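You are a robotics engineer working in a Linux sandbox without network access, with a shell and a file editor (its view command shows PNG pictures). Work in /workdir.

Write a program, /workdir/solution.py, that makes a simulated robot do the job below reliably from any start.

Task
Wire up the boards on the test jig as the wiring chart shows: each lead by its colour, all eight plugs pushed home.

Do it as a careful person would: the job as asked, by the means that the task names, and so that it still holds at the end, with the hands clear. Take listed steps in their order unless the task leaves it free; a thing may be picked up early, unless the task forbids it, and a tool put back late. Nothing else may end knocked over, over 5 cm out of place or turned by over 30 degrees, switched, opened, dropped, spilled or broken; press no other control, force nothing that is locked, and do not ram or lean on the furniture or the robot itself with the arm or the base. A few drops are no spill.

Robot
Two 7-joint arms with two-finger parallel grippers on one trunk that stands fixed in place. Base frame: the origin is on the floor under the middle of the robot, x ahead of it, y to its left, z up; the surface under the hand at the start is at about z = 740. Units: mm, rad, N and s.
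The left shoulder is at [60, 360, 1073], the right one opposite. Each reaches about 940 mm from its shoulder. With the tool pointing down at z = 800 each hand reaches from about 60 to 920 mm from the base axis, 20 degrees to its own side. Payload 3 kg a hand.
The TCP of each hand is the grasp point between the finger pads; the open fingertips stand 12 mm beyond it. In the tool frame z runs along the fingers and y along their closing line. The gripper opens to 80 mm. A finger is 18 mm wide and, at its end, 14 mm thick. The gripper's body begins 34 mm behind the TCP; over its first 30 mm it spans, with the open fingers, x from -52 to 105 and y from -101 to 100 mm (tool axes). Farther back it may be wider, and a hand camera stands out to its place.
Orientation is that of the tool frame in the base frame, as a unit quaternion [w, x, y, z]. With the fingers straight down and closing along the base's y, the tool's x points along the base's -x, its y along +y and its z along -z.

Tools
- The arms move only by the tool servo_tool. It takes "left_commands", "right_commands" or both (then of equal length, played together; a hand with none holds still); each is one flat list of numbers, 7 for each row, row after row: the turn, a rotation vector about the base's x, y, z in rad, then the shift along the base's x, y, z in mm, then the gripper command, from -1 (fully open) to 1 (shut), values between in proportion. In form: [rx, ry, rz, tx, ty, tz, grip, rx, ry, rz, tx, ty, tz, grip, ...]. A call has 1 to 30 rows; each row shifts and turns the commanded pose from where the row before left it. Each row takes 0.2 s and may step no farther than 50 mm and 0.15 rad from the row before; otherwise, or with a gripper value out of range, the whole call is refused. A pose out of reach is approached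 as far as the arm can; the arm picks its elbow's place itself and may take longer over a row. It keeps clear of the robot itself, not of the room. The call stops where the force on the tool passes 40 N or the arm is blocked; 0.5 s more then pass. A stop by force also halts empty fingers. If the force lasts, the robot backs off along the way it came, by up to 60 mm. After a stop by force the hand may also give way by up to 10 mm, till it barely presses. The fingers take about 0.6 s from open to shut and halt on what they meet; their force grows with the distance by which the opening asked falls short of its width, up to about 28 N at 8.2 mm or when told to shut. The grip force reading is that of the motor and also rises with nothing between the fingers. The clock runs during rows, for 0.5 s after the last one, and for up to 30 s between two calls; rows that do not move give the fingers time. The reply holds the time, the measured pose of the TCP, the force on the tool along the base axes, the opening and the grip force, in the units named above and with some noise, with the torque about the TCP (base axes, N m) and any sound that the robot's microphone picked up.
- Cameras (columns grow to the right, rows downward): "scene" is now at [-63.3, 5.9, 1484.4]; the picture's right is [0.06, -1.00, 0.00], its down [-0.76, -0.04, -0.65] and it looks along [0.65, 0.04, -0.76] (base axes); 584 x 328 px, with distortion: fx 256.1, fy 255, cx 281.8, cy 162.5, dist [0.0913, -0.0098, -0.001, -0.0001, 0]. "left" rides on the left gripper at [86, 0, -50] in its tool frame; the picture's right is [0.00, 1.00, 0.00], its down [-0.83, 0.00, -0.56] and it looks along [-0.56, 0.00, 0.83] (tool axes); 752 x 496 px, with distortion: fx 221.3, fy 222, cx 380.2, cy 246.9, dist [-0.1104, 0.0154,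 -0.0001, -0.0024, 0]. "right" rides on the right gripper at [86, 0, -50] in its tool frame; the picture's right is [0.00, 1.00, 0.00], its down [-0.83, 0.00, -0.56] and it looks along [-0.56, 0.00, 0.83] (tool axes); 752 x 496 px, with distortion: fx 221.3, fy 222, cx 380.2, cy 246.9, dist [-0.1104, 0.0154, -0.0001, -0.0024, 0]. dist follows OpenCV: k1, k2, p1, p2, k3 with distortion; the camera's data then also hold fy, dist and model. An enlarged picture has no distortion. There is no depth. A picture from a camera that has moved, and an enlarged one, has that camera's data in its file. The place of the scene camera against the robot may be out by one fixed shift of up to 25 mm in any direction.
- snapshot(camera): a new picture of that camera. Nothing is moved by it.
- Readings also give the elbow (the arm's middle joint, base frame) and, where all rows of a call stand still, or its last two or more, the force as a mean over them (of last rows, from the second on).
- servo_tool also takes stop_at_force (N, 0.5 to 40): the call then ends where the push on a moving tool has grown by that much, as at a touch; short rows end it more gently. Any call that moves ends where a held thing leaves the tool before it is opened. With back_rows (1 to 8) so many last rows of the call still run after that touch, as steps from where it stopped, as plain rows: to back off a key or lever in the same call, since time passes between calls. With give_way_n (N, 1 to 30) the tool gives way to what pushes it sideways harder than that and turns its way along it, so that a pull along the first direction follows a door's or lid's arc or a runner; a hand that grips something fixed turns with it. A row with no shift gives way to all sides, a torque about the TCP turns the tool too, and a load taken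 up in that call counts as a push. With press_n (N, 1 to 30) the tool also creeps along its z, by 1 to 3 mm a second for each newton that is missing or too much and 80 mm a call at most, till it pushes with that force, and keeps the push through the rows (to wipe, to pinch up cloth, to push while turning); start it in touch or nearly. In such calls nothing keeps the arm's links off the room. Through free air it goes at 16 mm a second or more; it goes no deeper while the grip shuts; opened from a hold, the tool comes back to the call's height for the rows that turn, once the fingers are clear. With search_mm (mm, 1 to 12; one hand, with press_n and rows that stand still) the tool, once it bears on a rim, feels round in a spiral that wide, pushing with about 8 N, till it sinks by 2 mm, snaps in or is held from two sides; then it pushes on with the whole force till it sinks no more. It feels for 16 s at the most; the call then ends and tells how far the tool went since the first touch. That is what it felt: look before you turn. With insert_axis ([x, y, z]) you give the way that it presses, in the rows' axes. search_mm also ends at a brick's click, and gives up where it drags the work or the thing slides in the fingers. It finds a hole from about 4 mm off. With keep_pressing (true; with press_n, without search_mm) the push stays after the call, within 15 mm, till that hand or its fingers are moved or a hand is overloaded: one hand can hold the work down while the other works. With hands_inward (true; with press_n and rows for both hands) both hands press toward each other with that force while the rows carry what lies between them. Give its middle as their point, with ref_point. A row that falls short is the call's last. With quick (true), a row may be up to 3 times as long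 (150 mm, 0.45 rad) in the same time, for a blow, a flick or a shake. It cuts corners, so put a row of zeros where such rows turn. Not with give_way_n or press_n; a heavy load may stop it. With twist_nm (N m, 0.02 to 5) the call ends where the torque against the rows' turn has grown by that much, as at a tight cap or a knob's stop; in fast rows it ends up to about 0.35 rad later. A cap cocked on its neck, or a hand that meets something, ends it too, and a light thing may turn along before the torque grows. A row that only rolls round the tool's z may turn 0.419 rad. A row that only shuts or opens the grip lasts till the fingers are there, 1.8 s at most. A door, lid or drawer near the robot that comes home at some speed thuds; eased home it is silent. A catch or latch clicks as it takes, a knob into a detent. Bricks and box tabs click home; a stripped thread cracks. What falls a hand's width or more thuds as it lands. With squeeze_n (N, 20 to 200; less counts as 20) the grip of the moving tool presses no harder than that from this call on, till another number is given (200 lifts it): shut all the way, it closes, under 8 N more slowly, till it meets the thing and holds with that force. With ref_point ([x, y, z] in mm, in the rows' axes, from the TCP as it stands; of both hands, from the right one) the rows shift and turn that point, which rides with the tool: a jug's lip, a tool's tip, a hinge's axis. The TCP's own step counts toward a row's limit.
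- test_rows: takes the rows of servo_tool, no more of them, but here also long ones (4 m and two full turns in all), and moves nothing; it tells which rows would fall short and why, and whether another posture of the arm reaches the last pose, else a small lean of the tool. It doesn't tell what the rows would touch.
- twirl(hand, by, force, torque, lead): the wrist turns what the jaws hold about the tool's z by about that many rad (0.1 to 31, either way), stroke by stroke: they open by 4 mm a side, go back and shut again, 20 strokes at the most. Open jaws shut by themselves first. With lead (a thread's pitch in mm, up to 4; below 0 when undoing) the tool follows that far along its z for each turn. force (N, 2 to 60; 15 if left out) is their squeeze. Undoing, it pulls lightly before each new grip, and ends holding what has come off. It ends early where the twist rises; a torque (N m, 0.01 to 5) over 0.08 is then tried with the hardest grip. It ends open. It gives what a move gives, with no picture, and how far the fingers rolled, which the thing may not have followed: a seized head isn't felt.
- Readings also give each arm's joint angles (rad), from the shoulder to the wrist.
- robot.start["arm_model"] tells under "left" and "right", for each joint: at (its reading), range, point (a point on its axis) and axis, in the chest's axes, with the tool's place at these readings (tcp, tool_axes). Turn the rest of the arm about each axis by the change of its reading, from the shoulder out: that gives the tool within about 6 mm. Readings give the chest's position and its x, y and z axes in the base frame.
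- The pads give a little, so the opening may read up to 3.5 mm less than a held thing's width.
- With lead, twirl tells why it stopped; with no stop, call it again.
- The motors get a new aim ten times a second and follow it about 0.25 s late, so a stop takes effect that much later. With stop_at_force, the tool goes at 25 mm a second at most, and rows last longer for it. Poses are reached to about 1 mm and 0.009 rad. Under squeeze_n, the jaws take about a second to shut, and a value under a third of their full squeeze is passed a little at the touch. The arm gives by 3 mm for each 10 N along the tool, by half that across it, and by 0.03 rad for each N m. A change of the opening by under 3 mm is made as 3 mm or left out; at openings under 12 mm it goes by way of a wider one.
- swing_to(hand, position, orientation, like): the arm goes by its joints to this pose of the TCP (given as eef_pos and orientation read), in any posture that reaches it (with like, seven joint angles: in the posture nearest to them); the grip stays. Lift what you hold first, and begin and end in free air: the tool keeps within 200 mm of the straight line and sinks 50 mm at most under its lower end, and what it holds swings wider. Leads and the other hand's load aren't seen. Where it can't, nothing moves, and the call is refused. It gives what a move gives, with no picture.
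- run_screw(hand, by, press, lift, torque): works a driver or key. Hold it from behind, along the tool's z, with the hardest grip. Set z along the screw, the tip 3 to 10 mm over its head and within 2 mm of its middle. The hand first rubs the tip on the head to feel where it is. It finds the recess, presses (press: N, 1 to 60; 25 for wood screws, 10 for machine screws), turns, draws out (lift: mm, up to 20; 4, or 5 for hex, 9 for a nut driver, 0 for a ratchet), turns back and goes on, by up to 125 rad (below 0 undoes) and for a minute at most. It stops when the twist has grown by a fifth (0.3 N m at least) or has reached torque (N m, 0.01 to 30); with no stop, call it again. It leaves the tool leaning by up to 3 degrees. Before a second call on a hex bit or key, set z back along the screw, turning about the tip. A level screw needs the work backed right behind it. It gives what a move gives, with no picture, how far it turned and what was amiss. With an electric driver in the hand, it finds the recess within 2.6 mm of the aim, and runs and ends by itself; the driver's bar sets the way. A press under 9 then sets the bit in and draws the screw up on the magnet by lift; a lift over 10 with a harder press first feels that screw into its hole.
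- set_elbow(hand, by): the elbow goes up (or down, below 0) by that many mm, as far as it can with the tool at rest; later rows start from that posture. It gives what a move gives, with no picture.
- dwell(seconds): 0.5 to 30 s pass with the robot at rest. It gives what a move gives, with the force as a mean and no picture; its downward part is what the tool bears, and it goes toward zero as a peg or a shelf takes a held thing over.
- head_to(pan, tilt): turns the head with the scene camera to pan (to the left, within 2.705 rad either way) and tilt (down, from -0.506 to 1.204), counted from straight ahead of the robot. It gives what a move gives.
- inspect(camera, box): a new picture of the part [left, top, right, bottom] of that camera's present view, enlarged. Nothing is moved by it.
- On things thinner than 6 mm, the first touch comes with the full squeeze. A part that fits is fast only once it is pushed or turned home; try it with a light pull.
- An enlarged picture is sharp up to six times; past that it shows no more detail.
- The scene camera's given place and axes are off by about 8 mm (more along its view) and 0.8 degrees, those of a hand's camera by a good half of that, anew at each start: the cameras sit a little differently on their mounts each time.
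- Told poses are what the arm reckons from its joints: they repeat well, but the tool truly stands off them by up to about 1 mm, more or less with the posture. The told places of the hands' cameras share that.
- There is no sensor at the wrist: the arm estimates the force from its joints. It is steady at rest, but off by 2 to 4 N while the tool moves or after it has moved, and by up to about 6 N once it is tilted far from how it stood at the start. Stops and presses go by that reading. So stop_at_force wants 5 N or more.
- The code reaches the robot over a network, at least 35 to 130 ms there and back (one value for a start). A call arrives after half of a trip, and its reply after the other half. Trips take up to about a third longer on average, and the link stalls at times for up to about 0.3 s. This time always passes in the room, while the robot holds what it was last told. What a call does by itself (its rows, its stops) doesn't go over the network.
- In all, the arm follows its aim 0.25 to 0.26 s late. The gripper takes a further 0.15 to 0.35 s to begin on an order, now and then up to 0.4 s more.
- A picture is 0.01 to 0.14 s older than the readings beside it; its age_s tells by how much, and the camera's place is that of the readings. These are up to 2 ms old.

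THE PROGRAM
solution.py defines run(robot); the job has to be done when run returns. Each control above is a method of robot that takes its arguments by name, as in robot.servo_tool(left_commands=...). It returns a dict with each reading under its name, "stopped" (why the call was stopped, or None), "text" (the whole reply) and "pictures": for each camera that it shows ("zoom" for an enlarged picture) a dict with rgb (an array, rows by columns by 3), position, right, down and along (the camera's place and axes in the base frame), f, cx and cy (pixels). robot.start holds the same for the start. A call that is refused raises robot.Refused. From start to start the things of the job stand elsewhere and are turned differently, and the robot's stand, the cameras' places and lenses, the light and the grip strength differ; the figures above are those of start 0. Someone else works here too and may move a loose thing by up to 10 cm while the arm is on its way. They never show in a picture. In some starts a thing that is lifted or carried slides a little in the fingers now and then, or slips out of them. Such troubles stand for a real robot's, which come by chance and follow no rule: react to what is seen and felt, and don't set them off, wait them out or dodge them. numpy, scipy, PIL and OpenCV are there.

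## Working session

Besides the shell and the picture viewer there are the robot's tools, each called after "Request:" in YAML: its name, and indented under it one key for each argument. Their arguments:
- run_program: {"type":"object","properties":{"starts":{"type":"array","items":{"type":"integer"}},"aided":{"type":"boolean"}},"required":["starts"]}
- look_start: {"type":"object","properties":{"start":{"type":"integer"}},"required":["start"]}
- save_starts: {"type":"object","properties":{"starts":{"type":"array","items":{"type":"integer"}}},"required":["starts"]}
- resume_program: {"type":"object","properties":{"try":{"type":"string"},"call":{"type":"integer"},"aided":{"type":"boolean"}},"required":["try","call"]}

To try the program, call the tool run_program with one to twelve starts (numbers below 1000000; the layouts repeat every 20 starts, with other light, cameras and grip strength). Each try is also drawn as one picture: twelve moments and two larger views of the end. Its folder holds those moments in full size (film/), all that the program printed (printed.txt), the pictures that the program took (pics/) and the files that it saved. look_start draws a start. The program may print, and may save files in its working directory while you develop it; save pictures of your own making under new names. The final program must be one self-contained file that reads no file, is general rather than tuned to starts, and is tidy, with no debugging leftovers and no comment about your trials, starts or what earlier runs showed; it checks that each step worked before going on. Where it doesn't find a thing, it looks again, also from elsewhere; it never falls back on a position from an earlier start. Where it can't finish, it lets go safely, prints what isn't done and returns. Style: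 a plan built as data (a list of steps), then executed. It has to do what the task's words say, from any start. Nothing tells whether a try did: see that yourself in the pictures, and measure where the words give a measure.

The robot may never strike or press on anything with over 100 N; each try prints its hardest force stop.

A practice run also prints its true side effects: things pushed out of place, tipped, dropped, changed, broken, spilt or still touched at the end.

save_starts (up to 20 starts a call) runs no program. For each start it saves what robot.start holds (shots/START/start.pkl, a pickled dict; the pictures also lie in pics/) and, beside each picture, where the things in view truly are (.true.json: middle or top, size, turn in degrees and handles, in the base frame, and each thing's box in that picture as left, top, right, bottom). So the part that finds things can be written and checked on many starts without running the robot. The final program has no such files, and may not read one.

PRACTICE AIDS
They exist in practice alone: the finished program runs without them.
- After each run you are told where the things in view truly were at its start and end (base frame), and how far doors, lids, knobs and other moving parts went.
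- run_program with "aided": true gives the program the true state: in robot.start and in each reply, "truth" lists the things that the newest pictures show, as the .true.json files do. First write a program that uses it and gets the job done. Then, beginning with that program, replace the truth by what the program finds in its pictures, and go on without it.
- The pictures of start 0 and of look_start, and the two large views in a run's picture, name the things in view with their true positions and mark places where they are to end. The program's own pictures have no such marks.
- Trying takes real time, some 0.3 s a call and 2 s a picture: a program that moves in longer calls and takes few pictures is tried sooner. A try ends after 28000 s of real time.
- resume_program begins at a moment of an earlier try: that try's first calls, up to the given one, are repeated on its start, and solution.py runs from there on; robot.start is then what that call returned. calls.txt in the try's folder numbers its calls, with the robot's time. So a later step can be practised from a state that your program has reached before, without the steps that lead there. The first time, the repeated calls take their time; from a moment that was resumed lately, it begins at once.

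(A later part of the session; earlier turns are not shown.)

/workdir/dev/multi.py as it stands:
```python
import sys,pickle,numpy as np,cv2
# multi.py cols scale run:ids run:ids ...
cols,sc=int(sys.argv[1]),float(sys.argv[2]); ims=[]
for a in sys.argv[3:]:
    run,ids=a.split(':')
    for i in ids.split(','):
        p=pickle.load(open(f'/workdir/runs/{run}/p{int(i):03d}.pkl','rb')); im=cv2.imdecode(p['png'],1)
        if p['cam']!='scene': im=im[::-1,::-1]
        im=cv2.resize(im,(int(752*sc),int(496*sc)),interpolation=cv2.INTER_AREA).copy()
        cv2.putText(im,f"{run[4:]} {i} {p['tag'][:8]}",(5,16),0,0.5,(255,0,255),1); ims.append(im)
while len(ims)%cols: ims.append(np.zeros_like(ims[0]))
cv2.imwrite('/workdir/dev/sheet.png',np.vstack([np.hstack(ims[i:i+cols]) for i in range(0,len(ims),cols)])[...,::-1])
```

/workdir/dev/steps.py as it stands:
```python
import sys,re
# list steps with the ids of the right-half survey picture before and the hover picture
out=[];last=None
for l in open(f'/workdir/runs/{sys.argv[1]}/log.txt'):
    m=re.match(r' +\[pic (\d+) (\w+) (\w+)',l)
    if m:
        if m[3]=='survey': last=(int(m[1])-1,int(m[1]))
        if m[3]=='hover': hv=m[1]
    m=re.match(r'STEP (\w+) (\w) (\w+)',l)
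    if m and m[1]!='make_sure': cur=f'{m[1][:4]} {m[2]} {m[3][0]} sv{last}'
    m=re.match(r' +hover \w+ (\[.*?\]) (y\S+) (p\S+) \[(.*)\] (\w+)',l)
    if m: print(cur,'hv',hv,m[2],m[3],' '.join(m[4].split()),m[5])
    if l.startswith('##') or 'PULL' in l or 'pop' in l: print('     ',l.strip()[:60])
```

Request:
run_program:
  starts: [86,60,61,63,67,68,69,70]

```text
start 86: the program ran to its end; ended at 474 s after 314 calls; force stops 0; side effects: none; picture: runs/028_start86/film.png
truly, at the start (base frame, mm): yellow lead middle [506.0, 266.0, 743.0]; yellow plug middle [610.0, 281.0, 747.0], turned -102.0 degrees; yellow plug middle [595.0, 210.0, 747.0], turned -102.0 degrees; orange lead middle [492.0, 70.0, 743.0]; orange plug middle [570.0, 140.0, 747.0], turned -68.0 degrees; orange plug middle [598.0, 74.0, 747.0], turned -68.0 degrees; blue lead middle [494.0, -91.0, 743.0]; blue plug middle [583.0, -79.0, 747.0], turned -89.0 degrees; blue plug middle [584.0, -151.0, 747.0], turned -89.0 degrees; green lead middle [404.0, -122.0, 742.0]; green plug middle [504.0, -83.0, 747.0], turned -88.0 degrees; green plug middle [506.0, -155.0, 747.0], turned -88.0 degrees
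truly, at the end (base frame, mm): yellow lead middle [589.0, 214.0, 758.0]; yellow plug middle [684.0, 274.0, 773.0], turned -90.0 degrees; yellow plug middle [685.0, 154.0, 772.0], turned -90.0 degrees; orange lead middle [587.0, 75.0, 758.0]; orange plug middle [685.0, 104.0, 772.0], turned -90.0 degrees; orange plug middle [685.0, 46.0, 772.0], turned -90.0 degrees; blue lead middle [596.0, -110.0, 757.0]; blue plug middle [684.0, -98.0, 772.0], turned -90.0 degrees; blue plug middle [685.0, -171.0, 772.0], turned -90.0 degrees; green lead middle [602.0, -155.0, 759.0]; green plug middle [687.0, -50.0, 772.0], turned -90.0 degrees; green plug middle [687.0, -261.0, 772.0], turned -90.0 degrees; cloth middle [599.0, -576.0, 760.0], its own corners [[507.0, -542.0, 753.0], [544.0, -590.0, 741.0], [655.0, -671.0, 743.0], [600.0, -502.0, 741.0]], 23% lying open
All eight plugs are home.
~G ~K H J G K E D C A ?A ?C ?D ?E ?G ?H ?J ?K | t 471.3 pics 97 elbow 346.0

start 60: the program ran to its end; ended at 446 s after 295 calls; force stops 0; side effects: none; picture: runs/028_start60/film.png
truly, at the start (base frame, mm): yellow lead middle [549.0, 216.0, 743.0]; yellow plug middle [626.0, 288.0, 747.0], turned -67.0 degrees; yellow plug middle [654.0, 221.0, 747.0], turned -67.0 degrees; orange lead middle [494.0, 133.0, 743.0]; orange plug middle [599.0, 154.0, 747.0], turned -95.0 degrees; orange plug middle [584.0, 85.0, 747.0], turned -98.0 degrees; blue lead middle [494.0, -67.0, 743.0]; blue plug middle [599.0, -75.0, 747.0], turned -115.0 degrees; blue plug middle [569.0, -141.0, 747.0], turned -115.0 degrees; green lead middle [447.0, -214.0, 743.0]; green plug middle [552.0, -196.0, 747.0], turned -100.0 degrees; green plug middle [540.0, -267.0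, 747.0], turned -100.0 degrees; cloth middle [599.0, -576.0, 760.0], its own corners [[507.0, -542.0, 753.0], [544.0, -590.0, 741.0], [655.0, -671.0, 743.0], [600.0, -502.0, 741.0]], 23% lying open
truly, at the end (base frame, mm): yellow lead middle [589.0, 213.0, 757.0]; yellow plug middle [684.0, 274.0, 772.0], turned -90.0 degrees; yellow plug middle [685.0, 154.0, 772.0], turned -90.0 degrees; orange lead middle [587.0, 74.0, 758.0]; orange plug middle [685.0, 104.0, 772.0], turned -90.0 degrees; orange plug middle [685.0, 46.0, 772.0], turned -90.0 degrees; blue lead middle [587.0, -135.0, 757.0]; blue plug middle [684.0, -98.0, 772.0], turned -90.0 degrees; blue plug middle [684.0, -171.0, 772.0], turned -90.0 degrees; green lead middle [601.0, -155.0, 763.0]; green plug middle [687.0, -50.0, 772.0], turned -90.0 degrees; green plug middle [687.0, -261.0, 772.0], turned -91.0 degrees; cloth middle [599.0, -576.0, 760.0], its own corners [[507.0, -542.0, 753.0], [544.0, -590.0, 741.0], [655.0, -671.0, 743.0], [600.0, -502.0, 741.0]], 23% lying open
All eight plugs are home.
~G J H G K E D C A ?A ?C ?D ?E ?G ?H ?J ?K | t 444.2 pics 92 elbow 371.0

start 61: the program ran to its end; ended at 470 s after 295 calls; force stops 0; side effects: none; picture: runs/028_start61/film.png
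truly, at the start (base frame, mm): yellow lead middle [464.0, 262.0, 743.0]; yellow plug middle [568.0, 244.0, 747.0], turned -120.0 degrees; yellow plug middle [532.0, 181.0, 747.0], turned -120.0 degrees; orange lead middle [475.0, 4.0, 744.0]; orange plug middle [545.0, 83.0, 747.0], turned -61.0 degrees; orange plug middle [579.0, 20.0, 747.0], turned -61.0 degrees; blue lead middle [511.0, -67.0, 743.0]; blue plug middle [611.0, -34.0, 747.0], turned -89.0 degrees; blue plug middle [608.0, -106.0, 747.0], turned -91.0 degrees; green lead middle [530.0, -174.0, 743.0]; green plug middle [632.0, -204.0, 747.0], turned -126.0 degrees; green plug middle [590.0, -262.0, 747.0], turned -126.0 degrees; cloth middle [599.0, -576.0, 760.0], its own corners [[507.0, -542.0, 753.0], [543.0, -591.0, 741.0], [655.0, -672.0, 743.0], [599.0, -502.0, 741.0]], 23% lying open
truly, at the end (base frame, mm): yellow lead middle [589.0, 213.0, 757.0]; yellow plug middle [685.0, 273.0, 772.0], turned -90.0 degrees; yellow plug middle [685.0, 153.0, 772.0], turned -90.0 degrees; orange lead middle [587.0, 76.0, 758.0]; orange plug middle [684.0, 104.0, 773.0], turned -91.0 degrees; orange plug middle [685.0, 45.0, 772.0], turned -90.0 degrees; blue lead middle [587.0, -136.0, 757.0]; blue plug middle [684.0, -99.0, 772.0], turned -90.0 degrees; blue plug middle [684.0, -172.0, 772.0], turned -90.0 degrees; green lead middle [601.0, -156.0, 763.0]; green plug middle [687.0, -51.0, 772.0], turned -90.0 degrees; green plug middle [687.0, -261.0, 772.0], turned -90.0 degrees; cloth middle [599.0, -576.0, 760.0], its own corners [[507.0, -542.0, 753.0], [543.0, -591.0, 741.0], [655.0, -672.0, 743.0], [599.0, -502.0, 741.0]], 23% lying open
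All eight plugs are home.
~G J H G K C A D E ?A ?C ?D ?E ?G ?H ?J ?K | t 467.9 pics 92 elbow 370.2

start 63: the program ran to its end; ended at 452 s after 295 calls; force stops 0; side effects: none; picture: runs/028_start63/film.png
truly, at the start (base frame, mm): yellow lead middle [548.0, 162.0, 743.0]; yellow plug middle [635.0, 221.0, 747.0], turned -75.0 degrees; yellow plug middle [653.0, 152.0, 747.0], turned -75.0 degrees; orange lead middle [601.0, 37.0, 743.0]; orange plug middle [680.0, 106.0, 747.0], turned -69.0 degrees; orange plug middle [706.0, 39.0, 747.0], turned -69.0 degrees; blue lead middle [594.0, -104.0, 743.0]; blue plug middle [674.0, -36.0, 747.0], turned -70.0 degrees; blue plug middle [699.0, -104.0, 747.0], turned -70.0 degrees; green lead middle [530.0, -231.0, 743.0]; green plug middle [634.0, -205.0, 747.0], turned -95.0 degrees; green plug middle [627.0, -276.0, 747.0], turned -95.0 degrees; wiring chart middle [949.0, 29.0, 873.0], turned -91.0 degrees
truly, at the end (base frame, mm): yellow lead middle [639.0, 213.0, 757.0]; yellow plug middle [735.0, 273.0, 772.0], turned -90.0 degrees; yellow plug middle [735.0, 153.0, 772.0], turned -90.0 degrees; orange lead middle [637.0, 73.0, 758.0]; orange plug middle [735.0, 103.0, 772.0], turned -90.0 degrees; orange plug middle [734.0, 45.0, 773.0], turned -89.0 degrees; blue lead middle [637.0, -135.0, 758.0]; blue plug middle [734.0, -98.0, 772.0], turned -90.0 degrees; blue plug middle [734.0, -171.0, 773.0], turned -90.0 degrees; green lead middle [651.0, -156.0, 763.0]; green plug middle [737.0, -51.0, 772.0], turned -90.0 degrees; green plug middle [737.0, -261.0, 772.0], turned -90.0 degrees; cloth middle [649.0, -576.0, 760.0], its own corners [[557.0, -542.0, 753.0],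 [593.0, -591.0, 741.0], [705.0, -672.0, 743.0], [649.0, -502.0, 741.0]], 23% lying open
All eight plugs are home.
~G J H G K E D C A ?A ?C ?D ?E ?G ?H ?J ?K | t 449.0 pics 92 elbow 374.1

start 67: the program ran to its end; ended at 459 s after 297 calls; force stops 0; side effects: none; picture: runs/028_start67/film.png
truly, at the start (base frame, mm): yellow lead middle [591.0, 201.0, 744.0]; yellow plug middle [664.0, 276.0, 747.0], turned -64.0 degrees; yellow plug middle [696.0, 211.0, 747.0], turned -64.0 degrees; orange lead middle [568.0, 150.0, 744.0]; orange plug middle [674.0, 156.0, 747.0], turned -106.0 degrees; orange plug middle [653.0, 87.0, 747.0], turned -106.0 degrees; blue lead middle [556.0, 10.0, 743.0]; blue plug middle [656.0, -21.0, 747.0], turned -127.0 degrees; blue plug middle [613.0, -78.0, 747.0], turned -127.0 degrees; green lead middle [489.0, -189.0, 743.0]; green plug middle [596.0, -179.0, 747.0], turned -105.0 degrees; green plug middle [577.0, -249.0, 747.0], turned -105.0 degrees
truly, at the end (base frame, mm): yellow lead middle [642.0, 196.0, 761.0]; yellow plug middle [734.0, 273.0, 773.0], turned -88.0 degrees; yellow plug middle [735.0, 154.0, 772.0], turned -90.0 degrees; orange lead middle [642.0, 98.0, 759.0]; orange plug middle [735.0, 104.0, 772.0], turned -90.0 degrees; orange plug middle [735.0, 46.0, 772.0], turned -90.0 degrees; blue lead middle [637.0, -135.0, 757.0]; blue plug middle [734.0, -98.0, 772.0], turned -90.0 degrees; blue plug middle [734.0, -171.0, 772.0], turned -90.0 degrees; green lead middle [651.0, -155.0, 763.0]; green plug middle [737.0, -50.0, 772.0], turned -90.0 degrees; green plug middle [737.0, -261.0, 772.0], turned -91.0 degrees; cloth middle [649.0, -576.0, 760.0], its own corners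 [[557.0, -542.0, 753.0], [594.0, -590.0, 741.0], [705.0, -671.0, 743.0], [650.0, -502.0, 741.0]], 23% lying open
All eight plugs are home.
~G J H G K E D C A ?A ?C ?D ?E ?G ?H ?J ?K | t 456.6 pics 92 elbow 374.0

start 68: the program ran to its end; ended at 462 s after 298 calls; force stops 0; side effects: none; picture: runs/028_start68/film.png
truly, at the start (base frame, mm): yellow lead middle [440.0, 248.0, 743.0]; yellow plug middle [545.0, 263.0, 747.0], turned -102.0 degrees; yellow plug middle [530.0, 192.0, 747.0], turned -102.0 degrees; orange lead middle [537.0, 9.0, 743.0]; orange plug middle [608.0, 86.0, 747.0], turned -62.0 degrees; orange plug middle [642.0, 23.0, 747.0], turned -62.0 degrees; blue lead middle [552.0, -123.0, 743.0]; blue plug middle [644.0, -70.0, 747.0], turned -80.0 degrees; blue plug middle [656.0, -141.0, 747.0], turned -80.0 degrees; green lead middle [531.0, -287.0, 743.0]; green plug middle [601.0, -206.0, 747.0], turned -60.0 degrees; green plug middle [636.0, -268.0, 747.0], turned -60.0 degrees; wiring chart middle [891.0, 58.0, 873.0], turned -90.0 degrees; cloth middle [599.0, -576.0, 760.0], its own corners [[507.0, -542.0, 753.0], [544.0, -590.0, 741.0], [655.0, -671.0, 743.0], [600.0, -502.0, 741.0]], 23% lying open
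truly, at the end (base frame, mm): yellow lead middle [589.0, 212.0, 758.0]; yellow plug middle [684.0, 273.0, 773.0], turned -88.0 degrees; yellow plug middle [685.0, 154.0, 772.0], turned -90.0 degrees; orange lead middle [587.0, 75.0, 758.0]; orange plug middle [684.0, 104.0, 772.0], turned -90.0 degrees; orange plug middle [685.0, 46.0, 773.0], turned -90.0 degrees; blue lead middle [587.0, -135.0, 757.0]; blue plug middle [684.0, -98.0, 772.0], turned -90.0 degrees; blue plug middle [684.0, -171.0, 772.0], turned -90.0 degrees; green lead middle [601.0, -156.0, 763.0]; green plug middle [687.0, -50.0, 772.0], turned -90.0 degrees; green plug middle [687.0, -261.0, 772.0], turned -90.0 degrees; cloth middle [599.0, -576.0, 760.0], its own corners [[507.0, -542.0, 753.0], [544.0, -590.0, 741.0], [655.0, -671.0, 743.0], [600.0, -502.0, 741.0]], 23% lying open
All eight plugs are home.
~G J H D E C A G K ?K ?J ?H ?G ?E ?D ?C ?A | t 459.5 pics 92 elbow 374.0

start 69: the program ran to its end; ended at 764 s after 468 calls; force stops 0; side effects: none; picture: runs/028_start69/film.png
truly, at the start (base frame, mm): yellow lead middle [482.0, 308.0, 743.0]; yellow plug middle [581.0, 274.0, 747.0], turned -129.0 degrees; yellow plug middle [536.0, 218.0, 747.0], turned -129.0 degrees; orange lead middle [555.0, 143.0, 743.0]; orange plug middle [656.0, 173.0, 747.0], turned -93.0 degrees; orange plug middle [651.0, 101.0, 747.0], turned -93.0 degrees; blue lead middle [520.0, 50.0, 743.0]; blue plug middle [623.0, 30.0, 747.0], turned -121.0 degrees; blue plug middle [586.0, -31.0, 747.0], turned -121.0 degrees; green lead middle [457.0, -150.0, 743.0]; green plug middle [553.0, -102.0, 747.0], turned -83.0 degrees; green plug middle [562.0, -173.0, 747.0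], turned -83.0 degrees; cloth middle [599.0, -526.0, 760.0], its own corners [[507.0, -492.0, 753.0], [544.0, -540.0, 741.0], [655.0, -621.0, 743.0], [600.0, -452.0, 741.0]], 23% lying open
truly, at the end (base frame, mm): yellow lead middle [589.0, 264.0, 758.0]; yellow plug middle [685.0, 324.0, 772.0], turned -90.0 degrees; yellow plug middle [684.0, 204.0, 773.0], turned -90.0 degrees; orange lead middle [587.0, 125.0, 758.0]; orange plug middle [685.0, 154.0, 772.0], turned -90.0 degrees; orange plug middle [685.0, 96.0, 772.0], turned -90.0 degrees; blue lead middle [587.0, -86.0, 757.0]; blue plug middle [684.0, -48.0, 772.0], turned -90.0 degrees; blue plug middle [684.0, -122.0, 772.0], turned -90.0 degrees; green lead middle [602.0, -106.0, 764.0]; green plug middle [687.0, 0.0, 772.0], turned -90.0 degrees; green plug middle [687.0, -211.0, 772.0], turned -90.0 degrees; cloth middle [599.0, -526.0, 760.0], its own corners [[507.0, -492.0, 753.0], [544.0, -540.0, 741.0], [655.0, -621.0, 743.0], [600.0, -452.0, 741.0]], 23% lying open
All eight plugs are home.
~G J H G (fingers met something over green p) G pull E D C A G miss miss (green plug did not come out) K G (right hand was stopped: stopped in row) G POP (fingers met something over green p) H pull (fingers met something over blue pl) H (fingers met something over blue pl) H pull H G ?K ?J ?H ?G ?E ?D ?C ?A | t 761.4 pics 143 elbow 368.1

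start 70: the program ran to its end; ended at 438 s after 295 calls; force stops 0; side effects: none; picture: runs/028_start70/film.png
truly, at the start (base frame, mm): yellow lead middle [454.0, 268.0, 743.0]; yellow plug middle [559.0, 262.0, 747.0], turned -113.0 degrees; yellow plug middle [531.0, 196.0, 747.0], turned -113.0 degrees; orange lead middle [538.0, 83.0, 743.0]; orange plug middle [634.0, 125.0, 747.0], turned -87.0 degrees; orange plug middle [638.0, 53.0, 747.0], turned -87.0 degrees; blue lead middle [522.0, -122.0, 743.0]; blue plug middle [589.0, -49.0, 747.0], turned -54.0 degrees; blue plug middle [631.0, -107.0, 747.0], turned -54.0 degrees; green lead middle [427.0, -201.0, 743.0]; green plug middle [529.0, -168.0, 747.0], turned -91.0 degrees; green plug middle [527.0, -240.0, 747.0], turned -91.0 degrees; cloth middle [599.0, -576.0, 760.0], its own corners [[507.0, -542.0, 753.0], [544.0, -590.0, 741.0], [655.0, -671.0, 743.0], [600.0, -502.0, 741.0]], 23% lying open
truly, at the end (base frame, mm): yellow lead middle [589.0, 214.0, 758.0]; yellow plug middle [685.0, 274.0, 772.0], turned -90.0 degrees; yellow plug middle [685.0, 154.0, 772.0], turned -90.0 degrees; orange lead middle [587.0, 75.0, 758.0]; orange plug middle [684.0, 104.0, 772.0], turned -90.0 degrees; orange plug middle [685.0, 46.0, 772.0], turned -90.0 degrees; blue lead middle [589.0, -120.0, 757.0]; blue plug middle [684.0, -98.0, 772.0], turned -90.0 degrees; blue plug middle [684.0, -171.0, 772.0], turned -90.0 degrees; green lead middle [601.0, -156.0, 763.0]; green plug middle [687.0, -50.0, 772.0], turned -90.0 degrees; green plug middle [687.0, -261.0, 772.0], turned -90.0 degrees; cloth middle [599.0, -576.0, 760.0], its own corners [[507.0, -542.0, 753.0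], [544.0, -590.0, 741.0], [655.0, -671.0, 743.0], [600.0, -502.0, 741.0]], 23% lying open
All eight plugs are home.
~G J H K G E D C A ?A ?C ?D ?E ?G ?H ?J ?K | t 435.8 pics 92 elbow 344.0
```

```bash
cd /workdir/dev && python3 steps.py 028_start69 | cut -c1-150 | grep -v "plug [EDCA] "; grep -n -A34 "STEP plug_in G" ../runs/028_start69/log.txt | sed -n '/pic 7[6-9]/,$p' | head -44 | cut -c1-210
```

```text
move G r sv(14, 15) hv 18 y7 p-0 0. 0. 0. 0. 0. 0. 0. 0. 0. 0. 0. 0. False
plug J r sv(19, 20) hv 23 y-31 p-0 0. 0. 0. 0. 0. 0. 0. 0. 0. 0. 0. 0. False
plug H r sv(26, 27) hv 30 y38 p0 0. 0. 0. 0. 0. 0. 0. 0. 0. 0. 0. 0. False
plug G r sv(33, 34) hv 37 y16 p0 25.4 26.7 17.2 19.2 21.4 10.9 15.2 0. 14. 0. 0. 0. False
      ## Taking stock again: the fingers met something over the gr
plug G r sv(38, 39) hv 42 y15 p-0 14.4 26.5 4.6 9.8 21.9 1.6 24. 0. 21.3 0. 0. 0. False
      PULL
plug G l sv(71, 72) hv 75 y26 p-0 0. 0. 0. 0. 0. 0. 0. 0. 0. 0. 0. 0. False
      ## Taking stock again: the green plug did not come out
plug K r sv(80, 81) hv 84 y-56 p-1 0. 0. 0. 0. 0. 0. 0. 0. 0. 0. 1. 1. False
plug G r sv(87, 88) hv 91 y25 p-0 123.2 85.2 137.6 122.7 84.7 137.1 27.9 1. 27. 0.1 2. 7.1 True
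      ## Taking stock again: the right hand was stopped: stopped i
plug G r sv(92, 93) hv 96 y26 p-5 129.2 106.6 123.6 128.8 106.1 123.1 46.5 1. 45.8 0.1 1. 1.1 False
      [call 329 right [652.1, -31.0, 773.2] F [-1.6, 0.9, 1.5] ope
      ## Taking stock again: the fingers met something over the gr
plug H r sv(97, 98) hv 101 y5 p2 18.2 41.9 4.8 12.7 32. 2.3 115.3 150.9 93. 123.5 60.5 12.4 True
      PULL
      ## Taking stock again: the fingers met something over the bl
plug H r sv(102, 103) hv 106 y5 p2 26.9 53.9 14.3 19.5 41.4 9.6 126.5 129.1 101. 103. 40.6 13.3 True
      ## Taking stock again: the fingers met something over the bl
plug H r sv(107, 108) hv 111 y5 p2 26.3 53.1 16.2 19.4 41.4 11.2 127.2 131.3 102.8 106.2 41.2 13.2 True
      PULL
plug H r sv(112, 113) hv 116 y21 p-0 0. 2.4 0. 0. 0.7 0. 32.8 139.8 24.2 111.6 146.4 47.4 True
plug G r sv(119, 120) hv 123 y57 p-0 0. 0. 0. 0. 0. 0. 0. 0. 0. 0. 1. 1.2 True
      ## All eight plugs are home.
      ## ~G J H G (fingers met something over green p) G pull E D 
197-  [pic 76 left sight_held call 255 t 417.9]
198-    fit green [647.4   1.9 770.3] y-0 p4 1.00
199-    held [ 4.6  1.3 -8.5] pitch 3.2
200-    hole off [-0.   0.1  0.3]
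201-  [pic 77 left sight_held call 257 t 419.5]
202-    fit green [657.7   1.6 773. ] y-0 p-1 1.00
203-    held [ 3.8  1.1 -8.1] pitch 2.4
204-    lined up [-3.   0.2  0.7]
205-  [call 260 left [678.9, -0.3, 780.6] F [-1.7, 0.1, 0.1] open 13.4 ['the left tool went since the first touch: [4.8, 0.1, 0.1]', 'stopped in row 2 (left hand): it sank and bears again, or is held from two s
206-  [call 261 left [678.8, -0.0, 780.8] F [-2.2, 0.0, -0.1] open 13.4 ['the left tool went since the first touch: [0.0, 0.2, 0.2]', 'stopped in row 2 (left hand): it sank and bears again, or is held from two 
207-  [call 262 left [678.9, 0.1, 780.8] F [-3.5, 0.6, 0.0] open 13.4 ['the left tool went since the first touch: [0.1, 0.1, 0.0]', 'stopped in row 2 (left hand): it sank and bears again, or is held from two si
208-    push False green [11.  -0.6 -0.5]
209-  [pic 78 left sight_held call 265 t 446.6]
210-    fit green [644.1   1.1 771.7] y-0 p-1 0.97
211-    held [ 3.2  1.3 -7.8] pitch 1.4
212-    hole off [ 0.  -0.   0.1]
213-  [pic 79 left sight_held call 267 t 448.2]
214-    fit green [660.2   1.4 769.3] y0 p5 0.94
215-    held [ 5.5  1.3 -9.8] pitch 5.8
216-    lined up [-3.8  0.4 -0.4]
217-  [call 270 left [676.8, -0.8, 782.0] F [-2.2, 0.7, 1.1] open 13.4 ['the left tool went since the first touch: [3.1, -0.6, -0.2]', 'stopped in row 2 (left hand): it sank and bears again, or is held from two
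218-  [call 271 left [677.0, -0.6, 782.4] F [-3.6, 0.6, 0.3] open 13.4 ['the left tool went since the first touch: [0.2, 0.2, 0.3]', 'stopped in row 2 (left hand): it sank and bears again, or is held from two s
219-  [call 272 left [677.2, -0.4, 782.5] F [-2.5, 1.0, 0.2] open 13.4 ['the left tool went since the first touch: [0.2, 0.3, 0.1]', 'stopped in row 2 (left hand): it sank and bears again, or is held from two s
220-    push False green [10.2 -0.1 -0.6]
221-  [call 273 left [674.5, -0.5, 782.6] F [-6.6, 1.4, 2.5] open 13.4 ['stopped in row 4 (left hand): the force on the tool changed by as much as was asked; the commanded pose now li'] ]
222-## Taking stock again: the green plug did not come out
223-  [swing left [0.649, 0.291, -0.211, 1.834, 0.178, 1.253, 0.368] [204.0, 272.0, 1353.1] None ]
224-  [pic 80 left survey call 280 t 486.3]
--
251:STEP plug_in G right green [661.8 -27.6 746.8] y25 p-1 [639.1  26.1 747. ] call 309
252-  [pic 89 right look_from_both_sides call 311 t 539.1]
253-  [pic 90 right look_from_both_sides call 313 t 540.9]
254-    fit green [662.1 -27.3 747. ] y25 p0 0.76
255-  [pic 91 right hover call 315 t 543.7]
256-    hover green [662.1 -27.3 747. ] y25 p-0 [123.2  85.2 137.6 122.7  84.7 137.1  27.9   1.   27.    0.1   2.    7.1] True
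257-  [call 317 right [656.0, -29.6, 785.4] F [-3.4, 2.9, 2.9] open 19.5 ['stopped in row 1 (right hand): the force on the tool changed by as much as was asked; the commanded pose now l'] ]
258-## Taking stock again: the right hand was stopped: stopped in row 1 (right hand): the force on the tool changed by as much as was asked; the commanded pose now lies on the row's line, as far along as the to
259-  [pic 92 right survey call 320 t 550.2]
260-  [pic 93 right survey call 321 t 550.2]
261-  survey ACDEHJK {'G': ([-40.0, -85.0], 28)}
262-  plan plGr maKr maJr maHr maGr maEl maDl maCl maAl
263:STEP plug_in G right green [658.7 -29.1 746.7] y28 p-1 [639.1  26.1 747. ] call 321
264-  [pic 94 right look_from_both_sides call 323 t 556.1]
265-  [pic 95 right look_from_both_sides call 325 t 557.9]
```

```bash
cd /workdir/dev && python3 multi.py 4 0.45 028_start69:15,20,27,34,39,72,76,81,88,93,98,113; cat /workdir/src/g_plan.py
```

```text
# ---------------------------------------------------------------- the plan

@dataclass
class Bench:
    """What a survey found: the plugs in sockets and those on the table, by the socket they belong in."""
    jig: Jig
    socketed: dict
    loose: dict
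    clutter: dict           # for each colour, points of the table that its lead covers


@dataclass
class Job:
    """What is to be done and how far it has got."""
    rig: Rig
    colours: dict = field(default_factory=dict)         # the colour that belongs in each socket
    bench: Bench = None
    checked: set = field(default_factory=set)           # sockets whose plug was seen home since a lead last moved
    attempts: Counter = field(default_factory=Counter)
    set_aside: set = field(default_factory=set)
    seated_again: set = field(default_factory=set)

    def sockets_of(self, colour):
        return [letter for letter in SOCKETS if self.colours.get(letter) == colour]


@dataclass
class Step:
    """An action for one hand. It gives False if it has moved a lead, so that the bench needs a new survey."""
    action: Callable
    hand: Hand
    letter: str = None
    plug: Plug = None
    spot: np.ndarray = None     # where the plug may be laid aside


def survey(job, hand):
    """Look over the table from above, and from other places while a plug is missing."""
    jig, views, found = hand.jig, [], {colour: [] for colour in LEADS}
    hand.set_opening(80, wait=False)
    for ahead, left, up in ((-200, 30, 300), (-170, 200, 230), (-170, -130, 230), (-260, 0, 200)):
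        hand.put_eye(jig.at(ahead, left * hand.side, up), jig.yaw, -0.25)
        for middle in (175, -175):
            views.append(hand.look(box_round(jig.at(-150, middle, -20), jig.axes, [150, 225, 12])))
            for colour in LEADS:
                found[colour] += lying_plugs(views[-1], jig, colour)
        socketed = {letter: jig.seated(letter, colour) for letter, colour in job.colours.items()}
        socketed = {letter: plug for letter, plug in socketed.items()
                    if max(shows_colour(view, plug.moved([-4, 0, 0, 0, 0, 0])) for view in views) > 0.7}
        loose = {}
        for colour in LEADS:
            letters = [letter for letter in job.sockets_of(colour) if letter not in socketed]
            plugs = []
            for _, plug in sorted(found[colour], key=lambda pair: -pair[0]):
                if all(np.linalg.norm(plug.place - other.place) > 13 for other in plugs):
                    plugs.append(plug)
            loose.update(zip(letters, sorted(plugs[:len(letters)], key=lambda plug: -jig.local(plug.place)[1])))
        if len(socketed) + len(loose) == len(job.colours):
            break
    grid = table_grid(jig, CORD_RADIUS, 4.0)
    clutter = {colour: grid[sum(view.sample(view.masks[colour].astype(np.float32), grid) for view in views[:2]) > 0.5]
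               for colour in LEADS}
    return Bench(jig, socketed, loose, clutter)


def hanging_loop(job, jig, colour):
    """How a lead's cord will lie, seen from above, once both its plugs are home."""
    first, second = (jig.seated(letter, colour) for letter in job.sockets_of(colour))
    share = np.linspace(0, 1, 50)[:, None]
    weights = np.hstack([(1 - share) ** 3, 3 * share * (1 - share) ** 2, 3 * share ** 2 * (1 - share), share ** 3])
    for bulge in range(40, 300, 5):
        path = weights @ [plug.at([-25.0 - back, 0.0, 0.0])
                          for plug, back in ((first, 0), (first, bulge), (second, bulge), (second, 0))]
        if np.linalg.norm(np.diff(path, axis=0), axis=1).sum() > CORD_LENGTH:
            break
    return path


def lead_zone(job, bench, colour):
    """Points of the table that a lead encloses, sweeps on its way to the jig, or hangs over in the end."""
    loop, cord = hanging_loop(job, bench.jig, colour), bench.clutter[colour]
    ends = [plug.place for plug in (*bench.loose.values(), *bench.socketed.values()) if plug.colour == colour]
    cord = cord[sum((np.linalg.norm(cord - end, axis=1) for end in ends), np.zeros(len(cord))) < CORD_LENGTH + 80]
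    hull = cv2.convexHull(np.vstack([cord, loop])[:, :2].astype(np.float32))
    grid = table_grid(bench.jig, 0.0, 8.0).reshape(-1, 3)
    return np.vstack([loop, grid[[cv2.pointPolygonTest(hull, (x, y), True) > 28 for x, y, _ in grid]]])


def nearness(places, zones, width):
    """For each place, 1 where it lies on a point of the zones, falling to 0 beyond width."""
    gaps, _ = cKDTree(np.concatenate([np.empty((0, 3)), *zones])[:, :2]).query(places[..., :2])
    return np.exp(-(gaps / width) ** 2)


def crossing(jig, letter, places, mate_letter, mate):
    """Above 0 where a plug bound for letter would, at these places, be on the wrong side of its mate or near it."""
    apart = (places - mate.place) @ jig.axes[:, 1] * np.sign(SOCKETS[letter][0] - SOCKETS[mate_letter][0])
    return np.clip((50 - apart) / 30, 0, 1.5)


def order_leads(job, bench, waiting, zones):
    """The order of the leads in which the fewest plugs and sockets come under a cord before their turn."""
    def haste(letter):
        begun = any(plug.colour == job.colours[letter] for plug in bench.socketed.values())
        handy = hand_for(job, bench.loose[letter]) is job.rig.active
        return 0.6 * begun + 0.01 * handy - 0.3 * max(job.attempts[letter] - 2, 0)

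    def covered(letter, colours):
        spanned = any(min(job.sockets_of(colour)) < letter < max(job.sockets_of(colour)) for colour in colours)
        return nearness(bench.loose[letter].place, [zones[colour] for colour in colours], 40) + spanned

    return min(permutations(waiting), key=lambda order: sum(
        covered(letter, order[:k]) + k * haste(letter) for k, colour in enumerate(order) for letter in waiting[colour]))


def order_ends(job, bench, letters, zones):
    """Which plug of a lead goes first: the more crowded one, unless its cord would cross or drag the other."""
    def cost(order):
        first, second = bench.loose[order[0]], bench.loose[order[-1]]
        hole = bench.jig.hole(order[0])
        dragging = max(np.linalg.norm(second.place - bench.jig.at(-40, SOCKETS[order[0]][0])) / CORD_LENGTH - 0.7, 0.0)
        return (nearness(second.place, zones, 70) - nearness(first.place, zones, 70) + 2 * dragging
                + 1.5 * crossing(bench.jig, order[0], hole, order[-1], second) + 0.2 * job.attempts[order[0]])

    return min(permutations(letters), key=cost)


def hand_for(job, *plugs):
    return max(job.rig.hands.values(), key=lambda hand: min(hand.ease(plug) for plug in plugs))


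def free_spot(job, bench, letter, zones):
    """A place for a plug to wait: close by, within reach, clear of other leads, and on its own side of its mate."""
    jig, plug = bench.jig, bench.loose[letter]
    spots = np.array([jig.at(ahead, left, BODY_HEIGHT / 2 - HOLE_HEIGHT)
                      for ahead in range(-220, -59, 10) for left in range(-310, 311, 10)])
    others = [points for colour, points in bench.clutter.items() if colour != plug.colour]
    hands = hand_for(job, plug), hand_for(job, jig.seated(letter, plug.colour))
    blocked = np.max([nearness(way, others, 20) for way in np.linspace(spots, plug.place, 8)], 0)
    cost = (1.5 * nearness(spots, zones, 45) + nearness(spots, others, 25) + 0.7 * blocked
            + (np.linalg.norm(spots - plug.place, axis=1) / 220) ** 2
            + np.abs(jig.local(spots)[:, 1] - SOCKETS[letter][0]) / 350
            + 10 * sum(hand.spare_reach(spots) < 15 for hand in hands))
    for name, mate in bench.loose.items():
        if mate.colour == plug.colour and name != letter:
            cost += crossing(jig, letter, spots, name, mate)
    return spots[cost.argmin()]


def make_plan(job, bench):
    """The steps from the bench as it is to the finished job."""
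    jig, waiting, plan = bench.jig, {}, []
    for letter, plug in bench.loose.items():
        if job.attempts[letter] < MOST_ATTEMPTS:
            waiting.setdefault(plug.colour, []).append(letter)
    zones = {colour: lead_zone(job, bench, colour) for colour in LEADS}
    order = order_leads(job, bench, waiting, zones)
    begun = {plug.colour for plug in bench.socketed.values()}

    def zones_before(colour):
        return [zones[other] for other in LEADS if other not in order[order.index(colour):]]

    for k, colour in enumerate(order):
        for letter in (letter for later in order[k + 1:] if later not in begun for letter in waiting[later]):
            plug = bench.loose[letter]
            if nearness(plug.place, [zones[colour]], 40) > 0.35 and letter not in job.set_aside:
                spot = free_spot(job, bench, letter, zones_before(plug.colour))
                plan.append(Step(move_aside, hand_for(job, plug), letter, plug, spot))
        for letter in order_ends(job, bench, waiting[colour], zones_before(colour)):
            plug, seated = bench.loose[letter], jig.seated(letter, colour)
            hand, spot = hand_for(job, seated, plug), free_spot(job, bench, letter, zones_before(colour))
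            if min(hand.ease(plug), hand.ease(seated)) < 0:
                plan.append(Step(move_aside, hand_for(job, plug), letter, plug, spot))
            plan.append(Step(plug_in, hand, letter, plug, spot))
    for letter in sorted([*bench.socketed, *sum(waiting.values(), [])], reverse=job.rig.active.side < 0):
        plan.append(Step(make_sure, hand_for(job, jig.seated(letter, job.colours[letter])), letter))
    return plan


# ---------------------------------------------------------------- the steps

def pull_clear(hand, plug, grip):
    """Draw a plug backward from under or beside what crowds it."""
    take(hand, plug, grip, plug.place)
    room = hand.jig.local(plug.place)[0] + 255
    hand.shift(7 * UP)
    hand.shift(-np.clip(room, 15, 55) * turned(plug.yaw)[:, 0], pace=2.5, stop_at_force=6.0)
    hand.shift(-6 * UP, stop_at_force=TOUCH_FORCE)
    release(hand)


def pick_up(job, step, goal):
    """Take a loose plug by its body; False if it was only pulled clear.

    Where there is no room beside it, pulling it clear and pushing in beside it are tried by turns.
    Pulling goes first unless it would hook a cord.
    """
    job.attempts[step.letter] += 1
    job.checked.clear()
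    plug, around = hover(step.hand, *measure_lying(step.hand, step.plug))
    grip = around.freest(BODY_GRIPS)
    if around.hindrance(grip) >= 1 and (job.attempts[step.letter] + around.cord_behind) % 2:
        pull_clear(step.hand, plug, around.freest(TAIL_GRIPS))
        return False
    take(step.hand, plug, grip, goal)
    return True


def move_aside(job, step):
    job.set_aside.add(step.letter)
    if pick_up(job, step, step.spot):
        carry(step.hand, step.spot)
        put_down(step.hand)
    return False


def plug_in(job, step):
    """Push a loose plug home; one that lay too tilted for that is laid flat on its spot instead."""
    hand = step.hand
    if not pick_up(job, step, hand.jig.seated(step.letter, step.plug.colour).place):
        return False
    if abs(level_pitch(hand)) > MOST_PITCH:
        carry(hand, step.spot)
        put_down(hand)
    else:
        carry(hand, hand.jig.at(-55.0, SOCKETS[step.letter][0]))
        insert(hand, step.letter)
        release(hand)
    return False


def make_sure(job, step):
    """See that a plug is home; if it isn't, take it out and put it in afresh.

    A small gap that still shows after the plug was felt to go home again is put down to the camera.
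    """
    hand, letter = step.hand, step.letter
    plug, views = measure_socketed(hand, letter, job.colours[letter])
    if plug is not None and is_home(hand.jig, plug, letter, 1.0 if letter in job.seated_again else 0.0):
        job.checked.add(letter)
        return True
    if job.attempts[letter] >= MOST_ATTEMPTS:
        return True
    job.attempts[letter] += 1
    job.checked.clear()
    if plug is None:
        raise Trouble(f"no plug was made out in {letter}")
    take(hand, hover(hand, plug, views)[0], BODY_GRIPS[0], plug.place)
    withdraw(hand)
    insert(hand, letter)
    release(hand)
    job.seated_again.add(letter)
    return False


def measure_jig(job, step):
    calibrate(step.hand)
    return True


def learn_wiring(job, step):
    job.colours = {letter: colour for colour, letters in read_wiring(job.rig).items() for letter in letters}
    return True


def take_stock(job, step):
    job.bench = survey(job, step.hand)
    return True


def let_go(hand):
    """Leave whatever the hand holds in its socket or on the table, and rise."""
    if hand.jig is None:
        return
    if hand.held is not None and hand.opening > 1:
        plug = hand.held.out_of(hand)
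        if not any(in_socket(hand.jig, plug, letter) and hand.jig.local(plug.tip)[0] > 3 for letter in SOCKETS):
            put_down(hand)
    release(hand)


def execute(job, plan):
    """Take the steps until one has moved a lead or failed; True if the plan was seen through."""
    for step in plan:
        try:
            job.rig.take_turn(step.hand)
            if not step.action(job, step):
                return False
        except (Trouble, job.rig.robot.Refused, ValueError, cv2.error) as trouble:
            print(f"Taking stock again: {trouble}")
            let_go(job.rig.active)
            return False
    return True


def wire_up(job):
    left, right = job.rig.hands.values()
    preparation = [Step(measure_jig, left), Step(measure_jig, right), Step(learn_wiring, right)]
    if not any(execute(job, preparation) for _ in range(3)):
        raise Trouble("the jig or its chart was not made out")
    for _ in range(MOST_PLANS):
        if execute(job, [Step(take_stock, job.rig.active)]) and execute(job, make_plan(job, job.bench)):
            return


def report(job):
    undone = [f"{colour} in {letter}" for letter, colour in job.colours.items() if letter not in job.checked]
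    if not job.colours:
        print("Not done: no lead is plugged in.")
    elif undone:
        print("Not done, or not seen to be home: " + ", ".join(undone))
    else:
        print("All eight plugs are home.")


def run(robot):
    job = Job(Rig(robot))
    try:
        wire_up(job)
    except Exception as trouble:
        print(f"Stopping: {trouble}")
    for hand in job.rig.hands.values():
        with suppress(Trouble, robot.Refused):
            let_go(hand)
            hand.park()
    report(job)
```

View /workdir/dev/sheet.png

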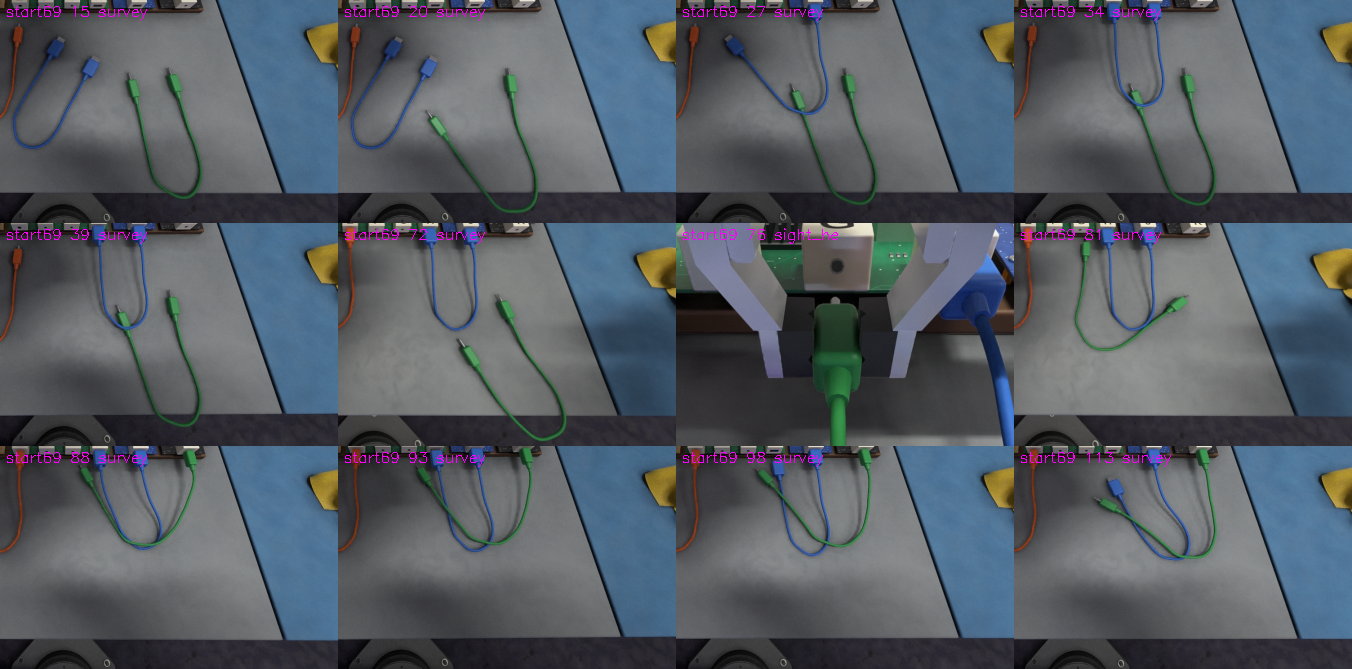

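```bash
cd /workdir/dev && python3 steps.py 028_start69 | cut -c1-220 | sed -n 1,90p
```

```text
move G r sv(14, 15) hv 18 y7 p-0 0. 0. 0. 0. 0. 0. 0. 0. 0. 0. 0. 0. False
plug J r sv(19, 20) hv 23 y-31 p-0 0. 0. 0. 0. 0. 0. 0. 0. 0. 0. 0. 0. False
plug H r sv(26, 27) hv 30 y38 p0 0. 0. 0. 0. 0. 0. 0. 0. 0. 0. 0. 0. False
plug G r sv(33, 34) hv 37 y16 p0 25.4 26.7 17.2 19.2 21.4 10.9 15.2 0. 14. 0. 0. 0. False
      ## Taking stock again: the fingers met something over the gr
plug G r sv(38, 39) hv 42 y15 p-0 14.4 26.5 4.6 9.8 21.9 1.6 24. 0. 21.3 0. 0. 0. False
      PULL
plug E l sv(43, 44) hv 47 y-3 p-1 0. 0. 0. 0. 0. 0. 0. 0. 0. 0. 0. 0. False
plug D l sv(50, 51) hv 54 y-1 p-0 0. 0. 0. 0. 0. 0. 0. 0. 0. 0. 0. 0. False
plug C l sv(57, 58) hv 61 y-39 p1 0. 0. 0. 0. 0. 0. 0. 0. 0. 0. 0. 0. False
plug A l sv(64, 65) hv 68 y25 p0 0. 0. 0. 0. 0. 0. 0. 0. 0. 0. 0. 0. False
plug G l sv(71, 72) hv 75 y26 p-0 0. 0. 0. 0. 0. 0. 0. 0. 0. 0. 0. 0. False
      ## Taking stock again: the green plug did not come out
plug K r sv(80, 81) hv 84 y-56 p-1 0. 0. 0. 0. 0. 0. 0. 0. 0. 0. 1. 1. False
plug G r sv(87, 88) hv 91 y25 p-0 123.2 85.2 137.6 122.7 84.7 137.1 27.9 1. 27. 0.1 2. 7.1 True
      ## Taking stock again: the right hand was stopped: stopped i
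plug G r sv(92, 93) hv 96 y26 p-5 129.2 106.6 123.6 128.8 106.1 123.1 46.5 1. 45.8 0.1 1. 1.1 False
      [call 329 right [652.1, -31.0, 773.2] F [-1.6, 0.9, 1.5] ope
      ## Taking stock again: the fingers met something over the gr
plug H r sv(97, 98) hv 101 y5 p2 18.2 41.9 4.8 12.7 32. 2.3 115.3 150.9 93. 123.5 60.5 12.4 True
      PULL
      ## Taking stock again: the fingers met something over the bl
plug H r sv(102, 103) hv 106 y5 p2 26.9 53.9 14.3 19.5 41.4 9.6 126.5 129.1 101. 103. 40.6 13.3 True
      ## Taking stock again: the fingers met something over the bl
plug H r sv(107, 108) hv 111 y5 p2 26.3 53.1 16.2 19.4 41.4 11.2 127.2 131.3 102.8 106.2 41.2 13.2 True
      PULL
plug H r sv(112, 113) hv 116 y21 p-0 0. 2.4 0. 0. 0.7 0. 32.8 139.8 24.2 111.6 146.4 47.4 True
plug G r sv(119, 120) hv 123 y57 p-0 0. 0. 0. 0. 0. 0. 0. 0. 0. 0. 1. 1.2 True
      ## All eight plugs are home.
      ## ~G J H G (fingers met something over green p) G pull E D 
```

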